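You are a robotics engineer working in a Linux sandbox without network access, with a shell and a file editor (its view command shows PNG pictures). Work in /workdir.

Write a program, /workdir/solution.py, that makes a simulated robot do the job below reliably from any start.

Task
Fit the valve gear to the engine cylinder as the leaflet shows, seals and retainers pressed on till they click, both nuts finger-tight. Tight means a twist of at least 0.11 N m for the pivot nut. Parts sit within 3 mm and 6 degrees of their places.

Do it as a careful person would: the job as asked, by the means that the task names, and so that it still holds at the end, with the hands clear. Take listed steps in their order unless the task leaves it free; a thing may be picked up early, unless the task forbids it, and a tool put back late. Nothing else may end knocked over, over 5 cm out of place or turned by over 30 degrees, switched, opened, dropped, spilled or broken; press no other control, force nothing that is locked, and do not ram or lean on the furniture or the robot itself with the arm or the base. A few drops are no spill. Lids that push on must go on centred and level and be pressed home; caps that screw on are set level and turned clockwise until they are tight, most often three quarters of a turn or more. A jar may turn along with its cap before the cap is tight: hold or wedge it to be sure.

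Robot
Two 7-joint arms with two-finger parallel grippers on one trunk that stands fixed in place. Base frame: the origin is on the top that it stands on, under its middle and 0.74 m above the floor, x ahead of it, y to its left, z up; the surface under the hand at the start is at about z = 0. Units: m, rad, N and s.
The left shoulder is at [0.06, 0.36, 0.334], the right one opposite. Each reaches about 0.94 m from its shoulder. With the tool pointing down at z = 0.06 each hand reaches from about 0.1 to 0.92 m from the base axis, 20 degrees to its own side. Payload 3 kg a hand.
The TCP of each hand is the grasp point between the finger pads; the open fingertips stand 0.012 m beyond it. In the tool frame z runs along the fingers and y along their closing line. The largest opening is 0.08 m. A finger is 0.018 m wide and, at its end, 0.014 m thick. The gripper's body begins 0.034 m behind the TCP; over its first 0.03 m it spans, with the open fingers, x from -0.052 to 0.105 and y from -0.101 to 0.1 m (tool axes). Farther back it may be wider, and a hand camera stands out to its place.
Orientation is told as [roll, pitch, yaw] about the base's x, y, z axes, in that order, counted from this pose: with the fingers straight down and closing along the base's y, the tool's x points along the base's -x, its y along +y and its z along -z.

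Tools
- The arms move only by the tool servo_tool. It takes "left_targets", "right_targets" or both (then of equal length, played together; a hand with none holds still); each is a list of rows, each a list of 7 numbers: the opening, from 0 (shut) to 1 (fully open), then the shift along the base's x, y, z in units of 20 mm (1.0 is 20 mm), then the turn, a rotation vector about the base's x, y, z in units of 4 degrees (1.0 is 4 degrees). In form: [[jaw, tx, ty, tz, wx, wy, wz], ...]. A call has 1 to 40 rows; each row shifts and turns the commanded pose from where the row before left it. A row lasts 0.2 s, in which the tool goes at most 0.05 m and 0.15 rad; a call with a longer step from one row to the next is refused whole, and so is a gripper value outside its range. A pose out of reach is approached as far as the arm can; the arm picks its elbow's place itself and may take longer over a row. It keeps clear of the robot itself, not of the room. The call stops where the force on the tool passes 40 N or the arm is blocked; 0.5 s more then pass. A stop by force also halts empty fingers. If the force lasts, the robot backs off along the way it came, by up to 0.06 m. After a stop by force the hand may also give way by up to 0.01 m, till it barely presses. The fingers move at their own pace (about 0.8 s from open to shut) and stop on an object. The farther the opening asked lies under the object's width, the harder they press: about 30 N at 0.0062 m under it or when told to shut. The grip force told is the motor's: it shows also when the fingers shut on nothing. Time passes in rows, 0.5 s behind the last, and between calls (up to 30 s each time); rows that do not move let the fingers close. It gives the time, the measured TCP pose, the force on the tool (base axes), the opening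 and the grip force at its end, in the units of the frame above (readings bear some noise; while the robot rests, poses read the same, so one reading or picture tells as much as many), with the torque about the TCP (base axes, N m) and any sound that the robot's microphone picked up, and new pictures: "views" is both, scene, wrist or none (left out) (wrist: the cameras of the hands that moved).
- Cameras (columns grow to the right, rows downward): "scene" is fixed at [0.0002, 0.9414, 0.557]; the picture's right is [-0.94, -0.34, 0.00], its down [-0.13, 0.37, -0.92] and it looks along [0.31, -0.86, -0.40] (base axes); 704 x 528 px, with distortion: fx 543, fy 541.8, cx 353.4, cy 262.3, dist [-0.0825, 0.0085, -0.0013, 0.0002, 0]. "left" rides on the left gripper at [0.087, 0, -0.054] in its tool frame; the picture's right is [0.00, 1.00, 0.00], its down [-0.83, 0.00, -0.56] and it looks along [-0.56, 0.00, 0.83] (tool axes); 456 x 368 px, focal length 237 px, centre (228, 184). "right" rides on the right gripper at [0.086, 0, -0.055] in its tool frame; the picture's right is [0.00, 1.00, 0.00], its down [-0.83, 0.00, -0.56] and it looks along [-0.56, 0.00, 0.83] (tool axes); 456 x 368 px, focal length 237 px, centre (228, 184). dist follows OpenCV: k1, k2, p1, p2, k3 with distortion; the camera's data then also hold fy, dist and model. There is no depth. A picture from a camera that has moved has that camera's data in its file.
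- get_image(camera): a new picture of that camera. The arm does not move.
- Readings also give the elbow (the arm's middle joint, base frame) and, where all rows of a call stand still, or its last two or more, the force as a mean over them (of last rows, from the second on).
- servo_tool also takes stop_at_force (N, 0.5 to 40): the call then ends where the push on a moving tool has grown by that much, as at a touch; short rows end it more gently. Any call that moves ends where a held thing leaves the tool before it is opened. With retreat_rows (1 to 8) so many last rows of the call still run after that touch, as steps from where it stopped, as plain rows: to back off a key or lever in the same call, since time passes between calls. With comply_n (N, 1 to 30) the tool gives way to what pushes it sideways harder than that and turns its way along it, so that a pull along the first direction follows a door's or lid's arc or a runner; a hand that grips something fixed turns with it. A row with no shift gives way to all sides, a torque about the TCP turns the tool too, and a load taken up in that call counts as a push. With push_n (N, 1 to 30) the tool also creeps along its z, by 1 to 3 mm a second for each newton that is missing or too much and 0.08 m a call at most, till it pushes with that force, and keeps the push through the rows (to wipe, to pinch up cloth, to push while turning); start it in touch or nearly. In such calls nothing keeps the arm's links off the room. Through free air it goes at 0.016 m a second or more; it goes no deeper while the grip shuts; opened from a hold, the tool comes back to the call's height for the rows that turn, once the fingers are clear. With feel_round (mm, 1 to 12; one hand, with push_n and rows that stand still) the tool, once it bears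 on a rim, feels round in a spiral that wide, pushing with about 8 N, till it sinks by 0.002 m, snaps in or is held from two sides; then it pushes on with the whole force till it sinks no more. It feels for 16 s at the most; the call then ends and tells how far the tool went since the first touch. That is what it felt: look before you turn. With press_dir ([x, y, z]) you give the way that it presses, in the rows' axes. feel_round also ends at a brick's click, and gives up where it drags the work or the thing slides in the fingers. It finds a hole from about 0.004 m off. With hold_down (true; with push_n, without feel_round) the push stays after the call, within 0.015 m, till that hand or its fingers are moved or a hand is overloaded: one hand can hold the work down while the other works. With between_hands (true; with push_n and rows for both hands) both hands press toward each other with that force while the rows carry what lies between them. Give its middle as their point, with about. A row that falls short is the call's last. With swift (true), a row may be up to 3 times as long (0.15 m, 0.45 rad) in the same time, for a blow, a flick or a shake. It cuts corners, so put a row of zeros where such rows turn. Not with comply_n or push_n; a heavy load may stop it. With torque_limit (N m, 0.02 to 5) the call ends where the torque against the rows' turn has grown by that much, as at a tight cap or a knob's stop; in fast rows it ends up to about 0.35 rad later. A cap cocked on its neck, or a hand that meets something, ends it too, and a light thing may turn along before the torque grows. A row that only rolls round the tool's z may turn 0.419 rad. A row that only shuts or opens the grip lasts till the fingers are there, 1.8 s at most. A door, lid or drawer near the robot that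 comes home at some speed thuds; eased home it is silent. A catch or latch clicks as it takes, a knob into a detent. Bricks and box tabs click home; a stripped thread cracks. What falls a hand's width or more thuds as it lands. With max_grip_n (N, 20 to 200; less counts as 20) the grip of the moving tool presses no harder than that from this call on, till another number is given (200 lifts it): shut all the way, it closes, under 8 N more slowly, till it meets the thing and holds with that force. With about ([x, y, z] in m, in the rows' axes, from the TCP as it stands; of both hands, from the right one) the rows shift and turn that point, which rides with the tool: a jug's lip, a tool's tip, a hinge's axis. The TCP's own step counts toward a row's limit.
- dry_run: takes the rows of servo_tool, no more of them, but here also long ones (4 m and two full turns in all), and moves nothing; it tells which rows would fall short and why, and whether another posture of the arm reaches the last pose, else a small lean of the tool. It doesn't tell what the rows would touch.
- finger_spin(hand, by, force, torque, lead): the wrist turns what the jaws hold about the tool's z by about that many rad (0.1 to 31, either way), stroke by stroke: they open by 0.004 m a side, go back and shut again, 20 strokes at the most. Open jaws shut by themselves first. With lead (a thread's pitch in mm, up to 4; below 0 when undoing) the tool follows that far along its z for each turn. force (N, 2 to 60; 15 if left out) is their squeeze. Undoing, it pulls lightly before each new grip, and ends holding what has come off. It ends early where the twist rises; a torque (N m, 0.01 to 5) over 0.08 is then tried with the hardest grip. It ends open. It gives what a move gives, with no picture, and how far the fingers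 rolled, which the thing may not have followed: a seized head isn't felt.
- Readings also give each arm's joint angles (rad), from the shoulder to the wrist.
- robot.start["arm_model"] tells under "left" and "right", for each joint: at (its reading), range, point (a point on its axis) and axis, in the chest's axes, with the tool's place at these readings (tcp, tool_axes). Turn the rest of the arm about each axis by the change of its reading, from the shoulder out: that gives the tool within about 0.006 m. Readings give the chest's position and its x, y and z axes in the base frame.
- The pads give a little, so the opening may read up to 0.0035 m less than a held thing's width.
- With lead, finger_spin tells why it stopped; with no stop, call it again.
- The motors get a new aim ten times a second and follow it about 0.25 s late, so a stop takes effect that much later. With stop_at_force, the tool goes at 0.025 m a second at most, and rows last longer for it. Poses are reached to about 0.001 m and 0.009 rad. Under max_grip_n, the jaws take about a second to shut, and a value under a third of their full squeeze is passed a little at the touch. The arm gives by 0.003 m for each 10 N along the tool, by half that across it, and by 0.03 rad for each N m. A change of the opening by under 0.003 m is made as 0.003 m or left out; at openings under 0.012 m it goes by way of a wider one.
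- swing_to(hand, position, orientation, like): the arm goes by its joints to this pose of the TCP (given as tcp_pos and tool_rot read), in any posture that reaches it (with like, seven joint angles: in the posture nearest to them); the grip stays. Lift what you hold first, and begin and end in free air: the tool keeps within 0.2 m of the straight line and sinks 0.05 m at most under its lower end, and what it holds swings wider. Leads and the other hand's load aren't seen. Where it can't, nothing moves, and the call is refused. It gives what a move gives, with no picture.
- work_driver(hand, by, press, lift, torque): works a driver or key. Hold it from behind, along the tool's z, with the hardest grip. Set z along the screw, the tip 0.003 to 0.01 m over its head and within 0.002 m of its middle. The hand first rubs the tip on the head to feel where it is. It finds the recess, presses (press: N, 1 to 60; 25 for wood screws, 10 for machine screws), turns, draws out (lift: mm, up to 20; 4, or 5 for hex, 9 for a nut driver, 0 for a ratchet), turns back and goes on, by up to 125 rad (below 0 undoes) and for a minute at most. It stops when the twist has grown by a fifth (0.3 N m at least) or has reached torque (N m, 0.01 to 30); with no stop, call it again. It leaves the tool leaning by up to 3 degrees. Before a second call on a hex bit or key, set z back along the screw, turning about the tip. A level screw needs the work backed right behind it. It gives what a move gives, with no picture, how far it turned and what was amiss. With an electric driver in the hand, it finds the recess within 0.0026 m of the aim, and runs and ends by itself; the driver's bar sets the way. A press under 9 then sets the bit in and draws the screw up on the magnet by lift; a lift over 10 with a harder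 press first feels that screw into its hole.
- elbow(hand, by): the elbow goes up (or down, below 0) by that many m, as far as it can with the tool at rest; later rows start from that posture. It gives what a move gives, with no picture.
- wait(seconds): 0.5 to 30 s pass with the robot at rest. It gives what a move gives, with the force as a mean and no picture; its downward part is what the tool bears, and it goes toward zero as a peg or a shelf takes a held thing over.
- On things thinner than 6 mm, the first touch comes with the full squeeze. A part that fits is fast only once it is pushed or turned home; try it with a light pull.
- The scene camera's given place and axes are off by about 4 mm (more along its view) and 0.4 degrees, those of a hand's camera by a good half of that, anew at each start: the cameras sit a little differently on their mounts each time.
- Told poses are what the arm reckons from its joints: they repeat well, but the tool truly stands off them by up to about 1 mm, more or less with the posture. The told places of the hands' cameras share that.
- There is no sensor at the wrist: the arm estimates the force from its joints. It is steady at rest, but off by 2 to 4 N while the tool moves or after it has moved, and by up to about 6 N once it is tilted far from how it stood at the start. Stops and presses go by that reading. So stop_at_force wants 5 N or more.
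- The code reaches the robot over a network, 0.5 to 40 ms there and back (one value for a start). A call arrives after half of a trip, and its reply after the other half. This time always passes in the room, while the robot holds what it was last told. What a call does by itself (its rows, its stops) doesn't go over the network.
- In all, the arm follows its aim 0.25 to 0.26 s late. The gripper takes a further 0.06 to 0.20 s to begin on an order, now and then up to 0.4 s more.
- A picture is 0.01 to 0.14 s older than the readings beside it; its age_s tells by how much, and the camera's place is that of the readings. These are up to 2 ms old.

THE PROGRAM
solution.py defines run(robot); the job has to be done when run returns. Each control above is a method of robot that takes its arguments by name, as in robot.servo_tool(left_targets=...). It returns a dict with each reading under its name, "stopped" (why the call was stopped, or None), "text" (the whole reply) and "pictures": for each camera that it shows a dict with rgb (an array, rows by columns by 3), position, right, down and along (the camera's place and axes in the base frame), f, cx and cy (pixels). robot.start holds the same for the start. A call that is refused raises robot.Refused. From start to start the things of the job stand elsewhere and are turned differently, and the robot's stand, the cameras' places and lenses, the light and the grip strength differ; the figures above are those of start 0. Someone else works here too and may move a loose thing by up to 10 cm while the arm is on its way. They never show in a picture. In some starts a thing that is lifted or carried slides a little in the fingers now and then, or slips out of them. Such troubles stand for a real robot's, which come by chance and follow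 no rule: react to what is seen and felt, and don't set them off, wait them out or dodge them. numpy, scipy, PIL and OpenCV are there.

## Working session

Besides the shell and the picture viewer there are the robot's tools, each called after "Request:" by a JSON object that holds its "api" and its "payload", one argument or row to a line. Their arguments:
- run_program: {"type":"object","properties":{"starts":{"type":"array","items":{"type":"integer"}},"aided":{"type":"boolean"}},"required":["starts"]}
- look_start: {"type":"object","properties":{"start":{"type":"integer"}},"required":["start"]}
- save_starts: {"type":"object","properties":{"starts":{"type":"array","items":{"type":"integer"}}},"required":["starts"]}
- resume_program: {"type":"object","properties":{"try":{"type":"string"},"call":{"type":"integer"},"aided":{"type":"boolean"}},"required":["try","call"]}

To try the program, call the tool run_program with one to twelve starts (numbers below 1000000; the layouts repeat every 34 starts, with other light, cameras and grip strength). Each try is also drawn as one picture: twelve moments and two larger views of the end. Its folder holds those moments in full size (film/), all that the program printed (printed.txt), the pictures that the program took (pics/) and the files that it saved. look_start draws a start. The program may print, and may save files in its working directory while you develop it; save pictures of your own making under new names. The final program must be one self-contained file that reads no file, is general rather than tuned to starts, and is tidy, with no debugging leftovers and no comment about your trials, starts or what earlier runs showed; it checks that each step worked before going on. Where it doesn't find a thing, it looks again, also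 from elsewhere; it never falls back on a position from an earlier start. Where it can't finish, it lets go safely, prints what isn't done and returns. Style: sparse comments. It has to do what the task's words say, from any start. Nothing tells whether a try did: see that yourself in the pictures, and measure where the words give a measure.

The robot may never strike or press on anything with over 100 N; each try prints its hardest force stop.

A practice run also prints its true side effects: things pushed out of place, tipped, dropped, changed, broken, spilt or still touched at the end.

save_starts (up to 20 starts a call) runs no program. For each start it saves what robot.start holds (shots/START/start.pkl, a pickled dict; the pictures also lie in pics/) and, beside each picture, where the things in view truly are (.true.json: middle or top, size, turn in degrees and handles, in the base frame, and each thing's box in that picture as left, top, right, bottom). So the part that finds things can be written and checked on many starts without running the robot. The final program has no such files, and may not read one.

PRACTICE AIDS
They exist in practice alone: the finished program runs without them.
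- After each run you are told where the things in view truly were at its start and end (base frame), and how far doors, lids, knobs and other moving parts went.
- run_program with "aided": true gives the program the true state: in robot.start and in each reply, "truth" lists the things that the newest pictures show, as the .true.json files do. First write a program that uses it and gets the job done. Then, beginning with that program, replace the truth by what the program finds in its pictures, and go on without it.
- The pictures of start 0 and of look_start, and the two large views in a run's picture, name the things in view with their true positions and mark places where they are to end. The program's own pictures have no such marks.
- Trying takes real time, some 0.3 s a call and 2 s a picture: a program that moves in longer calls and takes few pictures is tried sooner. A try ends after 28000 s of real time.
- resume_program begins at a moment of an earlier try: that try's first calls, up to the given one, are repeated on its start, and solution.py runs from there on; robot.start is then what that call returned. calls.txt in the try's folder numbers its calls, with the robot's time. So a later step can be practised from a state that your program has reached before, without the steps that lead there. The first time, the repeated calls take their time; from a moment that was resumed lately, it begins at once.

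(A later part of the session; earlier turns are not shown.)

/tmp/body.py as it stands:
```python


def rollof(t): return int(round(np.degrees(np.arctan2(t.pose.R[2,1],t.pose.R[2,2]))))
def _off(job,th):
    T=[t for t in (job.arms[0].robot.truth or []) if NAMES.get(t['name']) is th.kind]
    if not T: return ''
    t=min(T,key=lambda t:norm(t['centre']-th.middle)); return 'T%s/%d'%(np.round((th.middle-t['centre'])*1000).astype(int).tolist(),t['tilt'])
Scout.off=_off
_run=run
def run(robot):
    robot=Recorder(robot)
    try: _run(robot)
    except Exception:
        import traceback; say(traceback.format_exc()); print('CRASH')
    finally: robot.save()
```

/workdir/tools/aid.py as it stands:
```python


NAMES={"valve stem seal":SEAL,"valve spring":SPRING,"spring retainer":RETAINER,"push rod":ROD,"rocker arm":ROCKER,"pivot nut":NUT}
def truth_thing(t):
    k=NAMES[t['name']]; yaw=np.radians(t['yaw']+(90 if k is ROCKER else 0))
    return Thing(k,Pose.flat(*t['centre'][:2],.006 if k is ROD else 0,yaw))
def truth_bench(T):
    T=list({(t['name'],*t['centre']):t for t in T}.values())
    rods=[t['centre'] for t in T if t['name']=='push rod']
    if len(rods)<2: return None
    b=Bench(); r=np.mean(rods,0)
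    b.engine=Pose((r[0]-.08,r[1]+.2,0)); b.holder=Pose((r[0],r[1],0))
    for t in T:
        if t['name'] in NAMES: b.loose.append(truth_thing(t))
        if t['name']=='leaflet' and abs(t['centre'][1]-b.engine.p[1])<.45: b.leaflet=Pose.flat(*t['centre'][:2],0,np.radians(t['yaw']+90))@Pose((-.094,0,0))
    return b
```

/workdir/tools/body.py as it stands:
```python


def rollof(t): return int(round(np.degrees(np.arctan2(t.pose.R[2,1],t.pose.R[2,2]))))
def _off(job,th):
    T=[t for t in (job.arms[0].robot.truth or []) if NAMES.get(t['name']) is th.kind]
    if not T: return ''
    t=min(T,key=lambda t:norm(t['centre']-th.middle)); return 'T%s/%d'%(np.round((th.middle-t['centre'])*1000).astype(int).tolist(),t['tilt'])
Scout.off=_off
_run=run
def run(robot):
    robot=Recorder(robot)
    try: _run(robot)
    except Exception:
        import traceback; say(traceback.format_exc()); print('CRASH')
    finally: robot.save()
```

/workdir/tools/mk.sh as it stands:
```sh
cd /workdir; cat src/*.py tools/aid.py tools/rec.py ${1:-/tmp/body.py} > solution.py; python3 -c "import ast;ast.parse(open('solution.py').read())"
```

```bash
cd /workdir; wc -l src/*.py; cp tools/body.py /tmp/body.py; sh tools/mk.sh; python3 tools/sum.py 031 | cut -c1-220 | head -120
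```

```text
  100 src/10_geom.py
  100 src/20_shape.py
   48 src/25_models.py
  186 src/30_view.py
  186 src/35_body.py
  141 src/37_parts.py
  131 src/40_arm.py
   92 src/45_sight.py
  104 src/46_find.py
  344 src/50_plan.py
  248 src/55_scout.py
  277 src/60_job.py
 1957 total
== 34 L0 1046 calls 1781.4 s surveys 26 staged 2 Stopped the seal would not go on
   14 seal -21 r | !! 75 ['heard: thud']
   16 seal -21 r | dropped on purpose [0.4  0.28 0.11]
   41 seal 21 le | !! 160 ['stopped in row 1 (left hand): the force on the tool passed its limit at 40 N (the readings are from after the s
   43 seal 21 le | the fingers did not close on the seal [0.45 0.19 0.01]
   55 seal 21 le | dropped on purpose [0.4  0.28 0.11]
   59 seal 21 le | on post 3 seal 21 0.4 [-0.13 -0.07  3.56] 0.0 T[1, 41, 2]/0
   60 seal 21 le | no seal can be taken [0.35 0.11 0.22]
   64 seal 21 le | on post 3 seal 21 0.37 [-0.42 -0.05  2.39] 0.0 T[0, 42, 1]/0
   65 seal 21 le | no seal can be taken [0.35 0.11 0.22]
   107 retainer - | the retainer is no longer there [0.28 0.17 0.05]
   121 retainer - | the arm can't get there [0.44 0.1  0.25]
   126 retainer - | the arm can't get there [0.46 0.14 0.23]
   139 retainer - | !! 699 ['heard: thud']
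   141 retainer - | dropped on purpose [ 0.26 -0.1   0.11]
   167 retainer 2 | !! 777 ['heard: thud']
   169 retainer 2 | dropped on purpose [ 0.24 -0.1   0.12]
   204 push rod - | !! 897 ['heard: thud']
   206 push rod - | dropped on purpose [ 0.18 -0.06  0.15]
   222 push rod - | on post 3 push rod -21 1.13 [-0.42  0.01  0.14] 0.0 T[0, 0, -1]/0
   231 push rod 2 | !! 979 ['heard: thud']
   233 push rod 2 | dropped on purpose [ 0.2  -0.06  0.17]
   249 push rod 2 | feel 54.8
   251 push rod 2 | !! 1030 ['heard: thud']
   253 push rod 2 | on post 3 push rod 21 0.96 [-0.26 -0.09  0.37] -0.0 T[0, 42, -1]/0
== 36 L2 1093 calls 1842.8 s surveys 30 staged 2 Stopped the seal would not go on
   24 seal -21 l | !! 109 ['heard: thud']
   26 seal -21 l | dropped on purpose [0.4  0.36 0.1 ]
   30 seal -21 l | on post 3 seal -21 0.35 [-0.61  0.31 -3.62] -0.0 T[124, 55, 106]/0
   31 seal -21 l | on post 3 seal 21 0.39 [-0.09  0.01  3.29] -0.0 T[125, 97, 113]/0
   47 seal -21 r | no seal can be taken [0.36 0.06 0.22]
   51 seal -21 r | on post 3 seal 21 0.38 [-0.07 -0.27  3.38] 0.0 T[0, 43, 2]/0
   52 seal -21 r | no seal can be taken [0.35 0.11 0.22]
   56 seal -21 r | on post 3 seal 21 0.38 [-0.47 -0.11 -4.72] -0.0 T[0, 43, -6]/0
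   106 retainer - | !! 662 ['heard: thud']
   108 retainer - | dropped on purpose [0.4  0.36 0.11]
   133 retainer 2 | !! 738 ['heard: thud']
   135 retainer 2 | dropped on purpose [0.4  0.36 0.15]
   153 retainer 2 | no push rod lies where one seemed to [0.65 0.4  0.22]
   163 push rod - | dropped on purpose [ 0.16 -0.06  0.16]
   189 push rod - | feel 26.2
   192 push rod - | on post 3 push rod -21 1.03 [ 0.1  -0.18  0.17] 0.0 T[0, 1, -1]/0
   200 push rod 2 | dropped on purpose [0.42 0.38 0.14]
   206 push rod 2 | no push rod lies where one seemed to [ 0.68 -0.22  0.21]
   211 push rod 2 | no push rod lies where one seemed to [0.68 0.39 0.22]
   227 push rod 2 | feel 25.2
== 37 L3 796 calls 1409.2 s surveys 10 staged 5 
   13 seal -21 l | !! 62 ['heard: thud']
   15 seal -21 l | dropped on purpose [ 0.28 -0.12  0.11]
   51 seal 21 le | !! 176 ['heard: thud']
   53 seal 21 le | dropped on purpose [ 0.28 -0.12  0.13]
   63 seal 21 le | the seal is no longer there [ 0.23 -0.14  0.05]
   98 retainer - | !! 351 ['heard: thud']
   100 retainer - | dropped on purpose [0.4  0.36 0.11]
   138 retainer 2 | dropped on purpose [0.4  0.36 0.14]
   162 push rod - | dropped on purpose [ 0.2  -0.08  0.17]
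   178 push rod - | no push rod lies where one seemed to [ 0.2  -0.08  0.23]
   194 push rod - | feel 25.6
   197 push rod - | on post 3 push rod -21 1.26 [0.16 0.02 0.31] 0.0 T[1, 1, -1]/0
   205 push rod 2 | dropped on purpose [ 0.2  -0.08  0.17]
   216 push rod 2 | !! 735 ['stopped in row 1 (right hand): the force on the tool passed its limit at 40 N (the readings are from after the 
   233 push rod 2 | feel 9.3
   236 push rod 2 | on post 3 push rod 21 1.22 [0.15 0.1  0.34] 0.0 T[0, 0, -1]/180
== 39 L5 1257 calls 2237.8 s surveys 29 staged 6 Stopped the seal would not go on
   24 seal -21 l | dropped on purpose [ 0.28 -0.12  0.11]
   28 seal -21 l | on post 3 seal -21 0.45 [-0.55 -0.1  -2.85] -0.0 T[77, 185, 107]/180
   29 seal -21 l | on post 3 seal 21 0.44 [-0.12 -0.08  3.55] -0.0 T[78, 227, 113]/180
   54 seal -21 r | no seal can be taken [0.36 0.06 0.22]
   58 seal -21 r | on post 3 seal 21 0.5 [-0.11 -0.43  3.34] -0.0 T[0, 42, 2]/0
   59 seal -21 r | no seal can be taken [0.35 0.11 0.22]
   63 seal -21 r | on post 3 seal 21 0.46 [-0.14 -0.53  3.71] -0.0 T[0, 42, 3]/0
   106 retainer - | the retainer is no longer there [ 0.37 -0.05  0.05]
   117 retainer - | !! 673 ['heard: thud']
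   119 retainer - | dropped on purpose [ 0.22 -0.1   0.16]
   160 retainer 2 | the arm can't get there [0.45 0.32 0.32]
   173 retainer 2 | SLIP [0.38 0.31 0.22]
   197 push rod - | dropped on purpose [0.4  0.36 0.15]
   213 push rod - | on post 3 push rod -21 1.19 [ 0.35 -0.26 -0.89] -0.0 T[-1, -1, -2]/0
   231 push rod 2 | !! 1044 ['stopped in row 4 (left hand): the force on the tool passed its limit at 40 N (the readings are from after the 
   232 push rod 2 | the fingers met something [0.39 0.31 0.01] stopped in row 4 (left hand): the force on the tool passed i
   254 push rod 2 | dropped on purpose [0.4  0.38 0.17]
   260 push rod 2 | no push rod lies where one seemed to [ 0.68 -0.26  0.23]
   266 push rod 2 | no push rod lies where one seemed to [ 0.68 -0.17  0.22]
   283 push rod 2 | feel 10.0
```

```bash
cd /workdir; cat src/60_job.py
```

```text
def way_left(arm, seat):
    """How far the held part is above its place on the post."""
    return seat.inverse()(arm.pose(arm.load.pose.p))[2] - arm.load.kind.rest


class Job(Scout):
    def pick(self, thing, grasp):
        arm, kind, planned, views = grasp.arm, thing.kind, thing.pose, []
        self.travel(arm, grasp.joints, grasp.path)
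        arm.grip(grasp.opening)

        def sight():
            """Refines the part's pose; tells whether it may still be there."""
            view = arm.look() if kind is ROD else self.masked([arm.look()])[0]
            if kind is not ROD and not view.shows(thing):
                return True
            views.append(view)
            found, support = sight_thing(thing, views, twist=0.1 if kind.period or not thing.upright else 1e-6)
            say('  see', (found.middle - thing.middle) * 1000, support, round(overlap(found, view), 2), self.off(found))
            thing.pose = found.pose
            return support[-1] > 0.15 if kind is ROD else support[-1] + overlap(found, view) > 0.6

        there = True
        for pose in grasp.path[1:-2]:
            (arm.go if pose.p[2] > 0.14 else arm.creep)(thing.pose @ planned.inverse() @ pose)
            if pose.p[2] - grasp.tool.p[2] < 0.1 and abs(pose.p[2] - grasp.tool.p[2] - 0.06) > 0.01:
                there = sight()
        if not there:
            raise Lost(f"the {kind.name} is no longer there")
        tool = thing.pose @ planned.inverse() @ grasp.tool
        if hand_gap(tool, grasp.opening, self.bench.solid(thing)) < 0.0005:
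            thing.moved = True
            raise Trouble("no room for the fingers")
        if not (arm.move(tool.raised(0.008), step=0.005, stop_at_force=10) and arm.move(tool, step=0.002, stop_at_force=10)):
            raise Lost("the fingers met something")
        sight()
        offset = arm.pose.inverse()(thing.middle) - grasp.load.middle
        arm.grip(0)
        say('  grip', arm.opening, round(grasp.width, 4), offset * 1000)
        thing.moved = True
        if not -0.0045 < arm.opening - grasp.width < 0.002:
            arm.grip(grasp.opening)
            raise Lost(f"the fingers did not close on the {kind.name}")
        self.bench.loose.remove(thing)
        arm.load = Thing(kind, grasp.load.pose.shifted(offset * (1, 0, 1)))
        arm.load = sight_load(arm.load, arm.look())
        arm.withdraw()

    def set_down(self, arm):
        """Puts the held part on a free spot, as nearly upright as the hand allows."""
        staging = self.planner.staging(arm, self.bench.free(arm.load.kind)[0])
        if not staging:
            raise Trouble("no free spot on the bench")
        path, joints, thing = staging
        self.travel(arm, joints, path)
        arm.creep(path[-2])
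        arm.move(path[-1], step=0.002, stop_at_force=7)
        arm.let_go(0.012)
        thing.moved = True
        self.bench.loose.append(thing)
        arm.withdraw()
        say('  staged', thing.middle * 1000, rollof(thing), self.off(thing))

    def come_above(self, arm, load, side):
        """Brings the hand over the post. Gives the post's foot, turned as the part is to sit on it."""
        kind, views = load.kind, []
        yaw, joints, _ = self.planner.fitting(arm, load, side)
        if joints is None:
            raise Trouble("the post is out of reach")
        seat = kind.place(side, 0) @ Pose.flat(0, 0, 0, yaw)
        tool = arm.engine @ seat @ load.pose.inverse()
        self.travel(arm, joints, descent(tool.raised(kind.entry), travel_height(kind)))
        for lift in (0.045, 0.012):
            arm.go(tool.raised(kind.entry + lift))
            views.append(arm.look())
            if arm.load:
                views[-1].cover(moved(load.solid + (0, 0, 0, 0.001), views[-1].tool @ load.pose))
        engine, support = sight_engine(arm.engine, views, self.bench.fitted)
        say('  engine', (engine.p - arm.engine.p) * 1000, support)
        if arm.load:
            arm.load = sight_load(arm.load, views[-1])
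            say('  held', self.off(Thing(kind, arm.pose @ arm.load.pose)))
        return engine @ seat

    def put_on(self, arm, seat):
        """Gets the held part started on its post. A rod's tip swings far if it tilts in the fingers."""
        kind, held = arm.load.kind, arm.load.pose
        for miss in (0, 0.004, -0.004, 0.008, -0.008) if kind is ROD else (0, 0.001, -0.001):
            arm.settle(seat.shifted((miss, 0, kind.entry + 0.003)) @ held.inverse())
            if kind is NUT:
                arm.sink(0.011, 6)
            elif arm.sink(0.01, 7):
                arm.feel_round(3)
            height = kind.rest + way_left(arm, seat)
            say('  in', round((height - kind.entry) * 1000, 1), arm.stopped[:30], arm.heard)
            if height < kind.entry - 0.002:
                above = seat.raised(height - 0.01) @ held.inverse()
                if kind is ROD and norm((above.p - arm.aim.p)[:2]) > 0.002:
                    arm.move(arm.aim.raised(-0.005), above, step=0.002, stop_at_force=10)
                return
            arm.go(arm.aim.raised(0.006), step=0.003)
        raise Trouble(f"the {kind.name} does not go on")

    def slide_down(self, arm, seat):
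        """Pushes the held part down its post and lets go; gives how far above its place it was then."""
        snaps = arm.load.kind in (SEAL, RETAINER)
        if way_left(arm, seat) > 0.007:
            arm.sink(way_left(arm, seat) - 0.006, 12, step=0.004)
        say('  down', round(way_left(arm, seat) * 1000, 1), arm.stopped[:30])
        if way_left(arm, seat) < 0.009:
            arm.sink(way_left(arm, seat) + (0.015 if snaps else 0.008), 30 if snaps else 7)
        if way_left(arm, seat) > 0.0025 and not snaps:
            say('  feel', round(way_left(arm, seat) * 1000, 1))
            arm.feel_round(2)
        left = way_left(arm, seat)
        say('  home', round(left * 1000, 1), arm.stopped[:30], arm.heard)
        arm.let_go(0.006)
        return left

    def press(self, arm, kind, seat, left):
        """Presses a seal or retainer down with the fingertips, astride the valve's stem, till it clicks."""
        touch = seat @ Pose((0, 0, kind.rest + kind.height + 0.012), FINGERS_DOWN)
        for _ in range(3):
            if self.clicked():
                break
            arm.go(touch.raised(max(left, 0) + 0.007), step=0.005)
            arm.grip(0.009)
            if left > 0.003:
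                arm.sink(left, 12, step=0.004)
            arm.sink(0.023, 34)
            left = arm.pose.p[2] - touch.p[2]
            say('  pressed', (arm.pose.p - touch.p) * 1000, arm.heard)
        if arm.jaw < 0.012:
            arm.go(arm.aim.raised(0.012), step=0.005)
            arm.grip(0.02)
        return self.clicked()

    def clicked(self):
        return any("snap" in arm.heard for arm in self.arms)

    def tighten(self, arm, seat):
        """Runs the held nut down; tells whether it came tight, and no sooner than at the rocker arm."""
        start, turned = way_left(arm, seat), 0.0
        arm.load = None
        for _ in range(8):
            turned += arm.spin(by=31, force=15, torque=0.2, lead=PITCH)
            left = start - turned / (2 * np.pi) * PITCH * MM
            say('  spun', round(turned, 1), round(left * 1000, 1), arm.pose.p[2], arm.stopped[:40])
            if "nothing" in arm.stopped:
                break
            if "twist" in arm.stopped:
                if left < 0.003:
                    return True
                turned -= arm.spin(by=-min(turned + 1, 31), force=15, lead=-PITCH)
                arm.let_go(0.008)
            elif left < -0.003:
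                arm.go(Pose(seat((0, 0, NUT.rest + NUT.hold + 0.003)), arm.aim.R), step=0.003)
        return False

    def make_fast(self, arm, seat, side):
        """Brings home the held part that is on its post."""
        kind = arm.load.kind
        if kind is NUT:
            fast = self.tighten(arm, seat)
        elif kind in (SEAL, RETAINER):
            fast = self.press(arm, kind, seat, self.slide_down(arm, seat))
        else:
            self.slide_down(arm, seat)
        arm.move(arm.aim.raised(0.02), step=0.01)
        if kind in (SPRING, ROD, ROCKER):
            fast = self.seated(arm, kind, side)
        if not fast:
            raise Trouble(f"the {kind.name} is not home")
        self.bench.fitted.append((kind, side))
        self.planner.attempt = None
        for each in self.arms:
            each.heard = ""
        arm.withdraw()

    def fit_one(self, kind):
        """Takes a part of the kind and fits it, or else sets it down where it is easier to take."""
        side = self.bench.free(kind)[0]
        things = [thing for thing in self.bench.loose if thing.kind is kind]
        for thing in sorted(things, key=lambda thing: (thing.merit > PLAIN, thing.moved), reverse=True):
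            if thing.merit < PLAIN and self.sought[-1] is not kind:
                continue
            self.identify(thing)
            grasp = self.planner.direct_grasp(thing, side, self.busy) or self.planner.any_grasp(thing)
            if grasp:
                break
        else:
            raise Lost(f"no {kind.name} can be taken")
        say(kind.name, side, grasp.arm.name, grasp.direct, (thing.middle - self.bench.engine.p) * 1000, rollof(thing), 'lean %.2f' % np.arcsin(grasp.tool.R[2, 0]))
        arm = grasp.arm
        self.calibrate(arm)
        self.pick(thing, grasp)
        if grasp.direct:
            seat = self.come_above(arm, arm.load, side)
            self.put_on(arm, seat)
            self.make_fast(arm, seat, side)
        else:
            self.set_down(arm)

    def take_up(self, arm, thing, side):
        """Takes hold again of a part that sits on its post but is not fast, and brings it home."""
        kind = thing.kind
        load = Thing(kind, Pose((0, 0, kind.hold), FINGERS_DOWN).inverse())
        seat = self.come_above(arm, load, side)
        arm.grip(kind.width + (0.007 if kind is SPRING else 0.011))
        tool = seat.raised(seat.inverse()(thing.pose.p)[2]) @ load.pose.inverse()
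        if not arm.move(tool, step=0.003, stop_at_force=10):
            raise Trouble("the fingers met something")
        arm.grip(0)
        say('  regrip', arm.opening)
        if abs(arm.opening - kind.width) > 0.003:
            raise Lost(f"no {kind.name} is on the post")
        arm.load = load
        self.make_fast(arm, seat, side)

    def recover(self, kind, trouble):
        """Frees the hand and finds out where the parts are."""
        self.busy.withdraw()
        if self.busy.load:
            self.set_down(self.busy)
        if isinstance(trouble, Lost):
            self.survey(kind)
        if self.short_of(kind):
            arm = min(self.arms, key=lambda arm: norm(arm.body.shoulder - self.bench.engine.p) - 0.2 * (arm is self.busy))
            self.calibrate(arm)
            views = self.post_views(arm)
            for side in self.bench.free(kind) if views else ():
                thing = self.on_post(kind, side, views)
                if thing:
                    self.take_up(arm, thing, side)

    def fit_pair(self, kind):
        trouble = None
        for _ in range(24):
            if not self.bench.free(kind):
                return
            try:
                if trouble:
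                    self.recover(kind, trouble)
                else:
                    self.fit_one(kind)
                trouble = None
            except (Trouble, self.busy.robot.Refused) as new:
                say('TROUBLE', new, self.busy.pose.p, self.busy.stopped[:60])
                if not isinstance(new, Slip):
                    self.planner.note_failure()
                trouble = trouble if isinstance(trouble, Lost) else new
        raise Trouble(f"the {kind.name} would not go on")

    def clear_off(self):
        """Puts down what the hand still holds and parks the arm."""
        arm = self.busy
        with contextlib.suppress(Trouble, arm.robot.Refused):
            arm.withdraw()
            if arm.load:
                self.set_down(arm)
            self.travel(arm, HOME)


def run(robot):
    job = Job(robot)
    try:
        job.find_work()
        for kind in KINDS:
            job.fit_pair(kind)
    except (Trouble, robot.Refused) as trouble:
        print("Stopped:", trouble)
    job.clear_off()
    for kind in KINDS:
        if job.bench.free(kind):
            print(f"Not done: {len(job.bench.free(kind))} x {kind.name}")
```

```bash
cd /workdir; cat src/55_scout.py src/45_sight.py src/46_find.py
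```

```text
ALL_ROUND = np.array([0, 0.6, -0.6, 1.3, -1.3, 2.2, -2.2, 3.1])
SURVEY = [(-0.13, 0.25), (0.13, 0.25), (0.13, 0), (-0.13, 0), (-0.13, -0.25), (0.13, -0.25)]
OUTSKIRTS = [(0.3, -0.3), (0.05, -0.5), (-0.22, -0.4), (-0.24, -0.05), (0, -0.12), (0, 0.13), (-0.2, 0.3), (0.15, 0.36)]
ALL_OVER = [(0, 0.5, 0), (-1, 0.1, 0), (0, 0.1, 0.3), (1, 0.1, 0), (0, 0, 0), (2, 0.1, 0), (-2, 0.1, 0),
            (0.5, 0.4, -0.2)]
BETWEEN_POSTS = [(0, 0, 0), (-1.2, 0, 0), (1.2, 0, 0), (np.pi, 0, 0), (0, 0.4, 0)]
PLAIN = 0.5


class Scout:
    """Moves the arms through free air and keeps the knowledge of the bench up to date."""

    def __init__(self, robot):
        self.arms = [Arm(robot, "left"), Arm(robot, "right")]
        self.bench = Bench()
        self.planner = Planner(self.bench, self.arms)
        self.busy = self.arms[1]
        self.views = [View(robot.start["pictures"][arm.name], arm) for arm in self.arms]
        self.doubted, self.sought = [], []

    def travel(self, arm, joints, path=()):
        """Swings the arm to the head of the path, once the other one is out of the way."""
        if arm is not self.busy:
            self.travel(self.busy, HOME)
            self.busy = arm
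        self.planner.attempt, shunned = path and (arm, path[-1], joints), []
        for _ in range(4):
            stops = self.planner.way(arm, joints, shunned)
            for via in stops or ():
                if not arm.swing(via, *path[:via is joints]):
                    shunned.append((arm.joints + via) / 2)
                    break
            else:
                if stops and (not path[1:] or arm.reaches(path[1:])):
                    arm.shaft = path
                    return
                break
        self.planner.note_failure()
        raise Trouble("the arm can't get there")

    def visit(self, target, ranges, yaws, leans, arms=None):
        """A list with a picture of the target from the first open viewpoint, if there is one."""
        for _ in range(3):
            found = self.planner.viewpoint(arms or sorted(self.arms, key=lambda arm: arm is not self.busy),
                                           target, ranges, yaws, leans)
            if not found:
                break
            arm, path, joints = found
            self.calibrate(arm)
            try:
                self.travel(arm, joints, path)
                if arm.jaw < WIDEST:
                    arm.grip(WIDEST)
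                if path[1:]:
                    arm.creep(path[-1])
                return [arm.look()]
            except Trouble as trouble:
                say('  visit', trouble)
                self.planner.note_failure()
            finally:
                arm.withdraw()
        return []

    def fixed_pieces(self):
        return self.bench.fixtures() + [piece for arm in self.arms for piece in arm.body.stand_pieces]

    def masked(self, views):
        for view, piece in itertools.product(views, self.fixed_pieces()):
            view.cover(piece)
        return views

    def find_work(self):
        bench, first, views = self.bench, self.views, []
        for count, (x, y) in enumerate([(0.33, 0.35), (0.33, -0.05), (0.4, 0.15), (0.3, 0.5), (0.3, -0.25)]):
            views += self.visit(np.array([x, y, 0]), (0.5, 0.45), (0, 0.4, -0.4), (0.6, 0.4), self.arms[:1])
            if count and views:
                bench.engine = bench.engine or find_engine(views)
            if bench.engine:
                bench.leaflet = find_leaflet(views + first, bench.engine)
                bench.holder = find_holder(views, bench.engine)
            if bench.leaflet:
                break
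        if not bench.engine:
            raise Trouble("the engine is not to be seen")
        self.calibrate(self.arms[0])
        bench.engine = self.arms[0].engine
        self.survey(KINDS[0], views)

    def engine_views(self, arm, stances):
        """Close pictures of the engine, each with the hand at a yaw, a lean and a roll."""
        engine, solid = self.bench.engine, self.planner.obstacles(arm)
        for yaw, lean, roll in stances:
            for extra, back in itertools.product((0, 0.25, -0.25), (0, 0.03)):
                pose = engine @ Pose(turn(0, 0, yaw) @ (0.035 - back, 0, 0.225), attitude(yaw, lean + extra, roll))
                joints, cost = self.planner.route(arm, [pose], WIDEST, solid)
                if cost < 1.0:
                    with contextlib.suppress(Trouble):
                        self.travel(arm, joints, [pose])
                        if arm.jaw < WIDEST:
                            arm.grip(WIDEST)
                        yield arm.look()
                    break

    def calibrate(self, arm):
        """Learns, once, how the arm's camera sits."""
        engine, views = self.bench.engine, []
        if arm.engine or not engine:
            return
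        for view in self.engine_views(arm, ALL_OVER):
            views.append(view)
            if len(views) >= 5:
                fix, found, support = calibrate(engine, views, self.bench.fitted)
                say('calib', arm.name, fix.p * 1000, turn_of(fix.R) * 1000, (found.p - engine.p) * 1000, found.yaw * 1000, support)
                if support.mean() > 0.35:
                    arm.fix, arm.engine = fix, found
                    return
        arm.fix, arm.engine = calibrate(engine, views, self.bench.fitted)[:2] if len(views) > 2 else (Pose(), engine)
        say('calib poor', arm.name, len(views))

    def survey(self, wanted, views=()):
        """Finds the loose parts anew; looks farther afield where the wanted ones don't show plainly."""
        bench, views, turned = self.bench, list(views), (0, 0, 0.9, -0.9)[len(self.sought) % 4]
        self.sought.append(wanted)
        self.views, standing = [], None
        low, high = (0, bench.engine.p[1] - 0.65), bench.engine.p[:2] + (0.4, 0.42)
        for targets in (SURVEY, OUTSKIRTS):
            for x, y in targets:
                views += self.visit(bench.engine((x, y, 0)), (0.33, 0.4), ALL_ROUND + turned, (0.6, 0.35, 0.1, 0.8))
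            for view in views:
                view.clear = view.beside_fingers.copy()
            standing = standing or self.rods_in_holder(views)
            self.views = self.masked(views)
            chart = Chart(views, low, high)
            bench.loose = []
            for kind in SEAL, ROCKER, SPRING, NUT, RETAINER, ROD:
                if bench.free(kind):
                    found = self.candidates(kind, chart) + standing * (kind is ROD)
                    bench.loose += sorted(found, key=operator.attrgetter("merit"))[-len(bench.free(kind)):]
            bench.clutter = find_clutter(views, self.fixed_pieces() + [thing.solid for thing in bench.loose], low, high)
            say('survey', len(views), [(t.kind.name[:3], round(float(t.merit), 2), self.off(t)) for t in bench.loose], len(bench.clutter))
            if not self.short_of(wanted):
                break

    def short_of(self, kind):
        found = [thing for thing in self.bench.loose if thing.kind is kind and thing.merit > PLAIN]
        return len(found) < len(self.bench.free(kind))

    def rods_in_holder(self, views):
        bench, close = self.bench, []
        if bench.free(ROD):
            bench.holder = find_holder(views, bench.engine) or bench.holder
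            for yaw in (0.3, -0.4) if bench.holder else ():
                close += self.visit(bench.holder((0, 0, 0.07)), (0.28, 0.33), ALL_ROUND + yaw, (0, 0.25))
        if not close:
            return []
        guesses = [bench.holder.shifted(by) for by in block((-12, 0, 12), range(-18, 19, 9), (0,))]
        bench.holder = best_placed(HOLDER, views + close, guesses) or bench.holder
        fits = [sight_thing(Thing(ROD, bench.holder @ Pose(foot)), close, 0.002, 1e-6)
                for foot in block((0,), SOCKETS, (6,))]
        say('  holder', (bench.holder.p - bench.engine.p) * 1000, [support for rod, support in fits])
        return [Thing(ROD, rod.pose, 0.2 + support.mean() - self.doubt(rod)) for rod, support in fits]

    def far_out(self, thing):
        """Whether it lies where the parts of the next job begin."""
        return self.bench.engine.inverse()(thing.middle)[1] < -0.4

    def doubt(self, thing):
        """What speaks against a part's being there: a place far out, or one that was tried in vain."""
        return 0.25 * self.far_out(thing) \
            + 0.15 * sum(kind is thing.kind and norm(place - thing.middle) < 0.015 for kind, place in self.doubted)

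    def nearest_views(self, thing):
        views = [view for view in self.views if view.shows(thing)]
        return sorted(views, key=lambda view: norm(view.camera.p - thing.middle))[:3]

    def candidates(self, kind, chart):
        """What may be parts of this kind, each rated by its colour and its edges."""
        spots = [(merit, Thing(kind, kind.lying(place, yaw, kind.rolls[0]))) for merit, place, yaw in chart.spots(kind)]
        spots = [(merit / 2 - self.doubt(thing), thing) for merit, thing in spots
                 if all(gap_between(balls(thing.middle, 0), other.solid) > 0.003 for other in self.bench.loose)]
        found = []
        for merit, thing in sorted(spots, key=operator.itemgetter(0))[-6:]:
            views = self.nearest_views(thing)
            yaws = np.arange(0, kind.period, kind.period / 2) if kind.period else [0]
            edges = [sight_thing(Thing(kind, thing.pose @ Pose.flat(0, 0, 0, yaw)), views)[1].mean() for yaw in yaws if views]
            found.append(Thing(kind, thing.pose, merit + max(edges, default=0.2) / 2))
        return found

    def identify(self, thing):
        """Finds out just where and how the part lies, from closer by till that is plain."""
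        kind, close, ranking = thing.kind, [], []
        if kind is ROD and thing.upright:
            return
        views, strict = self.nearest_views(thing), self.far_out(thing)
        for turned in (0, 1.7, -1.7, None):
            if len(views) > 1:
                if close:
                    chart = Chart(close, thing.middle[:2] - 0.1, thing.middle[:2] + 0.1)
                    others = [other for other in self.bench.loose if other is not thing]
                    spots = [spot for spot in chart.spots(kind)
                             if all(norm((other.middle - spot[1])[:2]) > 0.012 for other in others)]
                    if spots:
                        _, place, yaw = max(spots, key=lambda spot: spot[0] - 2 * norm(spot[1] - thing.middle))
                        thing.pose = kind.lying(place, yaw, kind.rolls[0])
                ranking, seen_in = ways_to_lie(thing, views), views
                say('  lies', len(close), [(rollof(t), round(float(m), 2)) for m, t in ranking], self.off(ranking[0][1]))
                if ranking[0][0] > max(1.1, *[merit + 0.17 for merit, _ in ranking[1:]], 0) and (close or not (thing.moved or strict)):
                    break
            if turned is not None:
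                first = close[0].tool.yaw - np.pi if close else 0
                close += self.masked(self.visit(thing.middle, (0.16, 0.2, 0.25, 0.3), first + turned + ALL_ROUND, (0.3, 0.6, 0)))
                views = close if len(close) > 1 else []
        say('  support', kind.name, len(close), ranking and round(ranking[0][0], 2), ranking and sight_thing(ranking[0][1], seen_in)[1].mean())
        if not ranking or ranking[0][0] < 0.7 + 0.45 * strict \
                or sight_thing(ranking[0][1], seen_in)[1].mean() < 0.36 + 0.16 * strict:
            self.doubted.append((kind, thing.middle))
            raise Lost(f"no {kind.name} lies where one seemed to")
        thing.pose, thing.moved = ranking[0][1].pose, False
        if thing.upright:
            thing.pose = Pose.flat(*thing.pose.p, thing.pose.yaw)

    def post_views(self, arm):
        return list(itertools.islice(self.engine_views(arm, BETWEEN_POSTS), 3))

    def on_post(self, kind, side, views):
        """The part that the pictures show on the post, or None."""
        fits, engine = [], views[0].arm.engine
        for height in np.arange(kind.rest, min(kind.entry, kind.rest + (0.001 if kind is ROD else 0.04)), 0.005):
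            for yaw in (0, 0.35, -0.35) if kind.period else (0,):
                guess = Thing(kind, engine @ kind.place(side, height) @ Pose.flat(0, 0, 0, yaw))
                thing, support = sight_thing(guess, views, 0.0007, 0.1, 0.01, 0.002)
                fits.append((np.sort(support + [overlap(thing, view, 0) for view in views])[-2:].mean(), thing))
        merit, thing = max(fits, key=operator.itemgetter(0))
        say('  on post', len(views), kind.name, side, round(merit, 2), (engine @ kind.place(side)).inverse()(thing.pose.p) * 1000, round(np.degrees(wrap(thing.pose.yaw - engine.yaw)), 1), self.off(thing))
        return thing if merit > 0.65 else None

    def seated(self, arm, kind, side):
        """Whether the part is seen in its place: from where the hand is, or else from round about."""
        def shown(views):
            thing = views and self.on_post(kind, side, views)
            return bool(thing) and thing.pose.p[2] - arm.engine.p[2] < kind.rest + 0.003

        if shown([arm.look()]):
            return True
        arm.withdraw()
        return shown(self.post_views(arm))


def sight_thing(thing, views, sway=0.003, twist=0.15, tilt=1e-6, lift=0.0007):
    """The part with its pose refined, and how well each picture's edges bear that out."""
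    kind, middle = thing.kind, thing.middle

    def pose(values):
        axes = turn(*values[3:]) @ thing.pose.R
        return Pose(middle + values[:3] - axes @ kind.middle, axes)

    values, support = fit_edges(kind.shape, views, lambda values, view: view.camera.inverse() @ pose(values),
                                np.zeros(6), (sway, sway, lift, tilt, tilt, twist), search=True)
    return Thing(kind, pose(values)), support


def overlap(thing, view, spill=1.0):
    """How well the part's paints cover its outline in the picture, and nothing more."""
    kind = thing.kind
    hulls = [thing.pose(hull) for hull in kind.shape.hulls]
    labels = np.zeros(view.clear.shape, np.uint8)
    for index in np.argsort([-norm(hull.mean(0) - view.camera.p) for hull in hulls]):
        corners = cv2.convexHull(np.int32(8 * np.clip(view.project(hulls[index]), -2000, 2000)))
        cv2.fillConvexPoly(labels, corners, int(index % len(kind.paints)) + 1, shift=3)
    around = (cv2.dilate(labels, np.ones((17, 17))) > 0) & (labels == 0)
    met = spilt = 0.0
    for label, name in enumerate(kind.paints, 1):
        paint = view.paints[name] * view.clear
        spilt += paint[around].sum()
        if kind is NUT:
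            paint = np.maximum(paint, 0.6 * view.paints["dim"] * view.clear)
        met += paint[labels == label].sum()
    return met / (view.clear[labels > 0].sum() + spill * spilt + 10)


def judged(thing, views, **leeway):
    thing, support = sight_thing(thing, views, **leeway)
    return support.mean() + np.mean([overlap(thing, view) for view in views]), thing


def ways_to_lie(thing, views):
    """For each way in which the part may lie, its merit and its likeliest pose; the best first."""
    kind, ranking, merit = thing.kind, [], operator.itemgetter(0)
    for roll, flip in itertools.product(kind.rolls, (0, np.pi) if kind is ROCKER else (0,)):
        if kind in (ROD, ROCKER):
            yaws = [thing.pose.yaw + flip]
        else:
            yaws = np.arange(0, 6.2, np.pi / 6) if np.sin(roll) > 0.5 else np.arange(0, kind.period + 0.01, 0.36)
        flat = max((judged(Thing(kind, kind.lying(thing.middle * (1, 1, 0), yaw, roll)), views) for yaw in yaws),
                   key=merit)
        options = [flat]
        for pitch in (-0.5, -0.2, 0, 0.2, 0.5):
            guess = kind.lying(flat[1].middle * (1, 1, 0), flat[1].pose.yaw, roll, pitch).raised(0.002)
            score, propped = judged(Thing(kind, guess), views, tilt=0.15, lift=0.003)
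            if propped.lowest > -0.002 and propped.pose.R[:, 2] @ flat[1].pose.R[:, 2] < 0.99:
                options.append((score - 0.15, propped))
        ranking.append(max(options, key=merit))
    return sorted(ranking, key=merit, reverse=True)


def sight_load(load, view):
    """The held part with its pose refined. It is taken to sit as it did, unless it has plainly slid."""
    camera, fits = (view.arm.mount @ view.arm.fix).inverse(), []
    leeways = [((7e-4, 5e-4, 2e-4), False)] + [((0.002, 5e-4, 0.002), True)] * (load.kind not in (SPRING, ROD))

    def pose(values):
        return Pose.flat(*values) @ load.pose

    for spread, search in leeways:
        values, support = fit_edges(load.kind.shape, [view], lambda values, _: camera @ pose(values),
                                    np.zeros(4), (*spread, 0.02), (5, 3, 2, 1.5, 1.5), True, search)
        fits.append((support[0] - 0.12 * search, Thing(load.kind, pose(values))))
    say('  load', [((t.middle - load.middle) * 1000, round(s, 2)) for s, t in fits])
    return max(fits, key=operator.itemgetter(0))[1]


def sight_engine(engine, views, fitted):
    def pose(values):
        return engine.shifted(values)

    values, support = fit_edges(engine_shape(fitted), views,
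                                lambda values, view: view.camera.inverse() @ pose(values),
                                np.zeros(3), [0.0006] * 3, (3, 2, 1.5, 1.5))
    return pose(values), support


def calibrate(engine, views, fitted=()):
    """The camera's offset on its mount and the engine's pose, from several pictures of it."""
    values, support = fit_edges(
        engine_shape(fitted), views, lambda values, view: (view.told @ Pose.step(values)).inverse() @ Pose.flat(*values[6:]),
        np.r_[np.zeros(6), engine.p, engine.yaw], [0.003] * 3 + [0.005] * 5 + [0.003, 0.02],
        (10, 7, 5, 3, 2, 1.5, 1.5))
    return Pose.step(values), Pose.flat(*values[6:]), support


def lattice(low, high, pitch, heights):
    xs, ys = (np.arange(a, b, pitch) for a, b in zip(low, high))
    return np.stack(np.meshgrid(xs, ys, heights, indexing="ij"), -1)


def likeliest(views, paint, inside, outside, low, high, yaws, pitch, allowed=(0.2, 0.5)):
    """The three poses at which the points inside best show the paint, and those outside don't."""
    places = lattice(low, high, pitch, [0.0])
    merit = np.zeros((len(yaws), *places.shape[:2]))
    for (index, yaw), view in itertools.product(enumerate(yaws), views):
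        for points, wanted in ((inside, 1), (outside, 0)):
            pixels = view.project(places + points @ turn(0, 0, yaw).T)
            misfit = np.abs(sample(view.paints[paint], pixels) - wanted)
            merit[index] += np.mean((allowed[wanted] - misfit) * view.sees(pixels), -1)
    peaks = np.argwhere(merit == ndimage.maximum_filter(merit, (3, 9, 9)))
    peaks = sorted(peaks, key=lambda peak: -merit[tuple(peak)])[:3]
    return [Pose.flat(*places[i, j, 0], yaws[k]) for k, i, j in peaks]


def best_placed(shape, views, guesses):
    """The guess, refined, that the pictures bear out best; None if they bear out none."""
    fits = [fit_edges(shape, views, lambda values, view: view.camera.inverse() @ Pose.flat(*values),
                      (*guess.p, guess.yaw), (0.01, 0.01, 0.001, 0.05), (7, 5, 4, 3, 2, 2)) for guess in guesses]
    values, support = max(fits, key=lambda fit: fit[1].sum())
    return Pose.flat(*values) if support.max() > 0.35 else None


def fence(x, y, z):
    """Points round a rectangle with these half sizes (mm)."""
    points = block(np.linspace(-x, x, 5), np.linspace(-y, y, 5), (z,))
    return points[np.any(np.abs(points[:, :2]) > (0.99 * x * MM, 0.99 * y * MM), 1)]


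def find_engine(views):
    guesses = likeliest(views, "pale", np.r_[fence(42, 43, DECK), fence(59, 64, 5)],
                        np.r_[fence(73, 78, 0), fence(90, 95, 0)], (0.2, -0.3), (0.55, 0.6), (-0.1, 0, 0.1), 0.005)
    return best_placed(ENGINE, views, guesses)


def find_holder(views, engine):
    guesses = likeliest(views, "brown", np.r_[fence(24, 40, 41), fence(12, 20, 41)], fence(42, 58, 20),
                        engine.p[:2] - (0.2, 0.36), engine.p[:2] + (0.2, 0.36), (-0.15, 0, 0.15), 0.005,
                        (0.03, 0.85))
    return best_placed(HOLDER, views, [guesses[0].shifted(by) for by in block(range(-20, 21, 10), (-8, 0, 8), (0,))])


def find_leaflet(views, engine):
    along = np.linspace(-203, 203, 21)
    inside = np.r_[on_leaflet(along, 7), on_leaflet((-203, 203), np.c_[20:200:30])] * MM
    outside = np.r_[block((-10,), along[::2], (0,)), block((6,), (-280, -250, -235, -222, 222, 235, 250, 280), (5,))]
    guesses = likeliest(views, "pale", inside, outside, engine.p[:2] + (0.09, -0.25), engine.p[:2] + (0.28, 0.3),
                        np.arange(-0.28, 0.29, 0.04), 0.008)
    return best_placed(LEAFLET, views, guesses[:1])


class Chart:
    """The colours just above a level, as the views agree on them, between two corners."""
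    PITCH = 0.0015

    def __init__(self, views, low, high, level=0.0):
        self.places = lattice(low, high, self.PITCH, [level + 0.009])[:, :, 0]
        total, sums = np.zeros(self.places.shape[:2], np.float32), {}
        for view in views:
            pixels = view.project(self.places)
            weight = np.float32(view.sees(pixels) * (0.3 / norm(self.places - view.camera.p)) ** 3)
            total += weight
            for name, paint in view.paints.items():
                sums[name] = sums.get(name, 0) + weight * sample(paint, pixels)
        self.paints = {name: value / (total + 0.03) for name, value in sums.items()}

    def spots(self, kind):
        """Merit, place and direction of the patches that look like the part; the best first."""
        length, width = kind.patch
        ticks = np.arange(-(length // 3 + 9), length // 3 + 10) * self.PITCH / MM
        grid = np.stack(np.meshgrid(ticks, ticks, indexing="ij"), -1)
        merit, yaws = np.zeros((2, *self.places.shape[:2]), np.float32)
        for yaw in np.arange(0, np.pi, width / length / 2) if length > width else [0.0]:
            local = np.abs(grid @ turn(0, 0, yaw)[:2, :2])
            beyond = norm(np.maximum(local - ((length - width) / 2, 0), 0)) - width / 2
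            inside, around = beyond < 0, (beyond > 4) & (beyond < 9)
            match = cv2.filter2D(self.paints[kind.paints[0]], -1, inside / inside.sum() - 1.3 * around / around.sum())
            yaws[match > merit] = yaw + np.pi / 2 * (kind is ROD)
            merit = np.maximum(merit, match)
        peaks = np.argwhere((merit > 0.15) & (merit == ndimage.maximum_filter(merit, 13)))
        return sorted([(merit[i, j], self.places[i, j] - 0.009 * UP, yaws[i, j]) for i, j in peaks],
                      key=operator.itemgetter(0), reverse=True)


def find_clutter(views, known, low, high):
    """Balls over what else stands on the bench: the columns of space that no view looks through."""
    places = lattice(low, high, 0.01, np.arange(0.004, 0.16, 0.014))
    free, filled = np.zeros((2, *places.shape[:3]), bool)
    for view in views:
        pixels, plain = view.project(places), ~ndimage.binary_opening(view.paints["any"] > 0.6)
        off = sample(np.float32(ndimage.distance_transform_edt(plain)), pixels)
        off *= norm(places - view.camera.p) / view.focal[0]
        free |= view.sees(pixels) & (off > 0.007)
        filled |= view.sees(pixels) & (off < 0.004)
    for solid in known:
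        free |= KDTree(solid[:, :2]).query(places[:, :, :1, :2])[0] < 0.02 + solid[:, 3].max()
    taken = np.logical_and.accumulate(~free, 2) & filled[..., :1]
    return balls(places[taken & ~ndimage.binary_erosion(taken)], 0.002)
```

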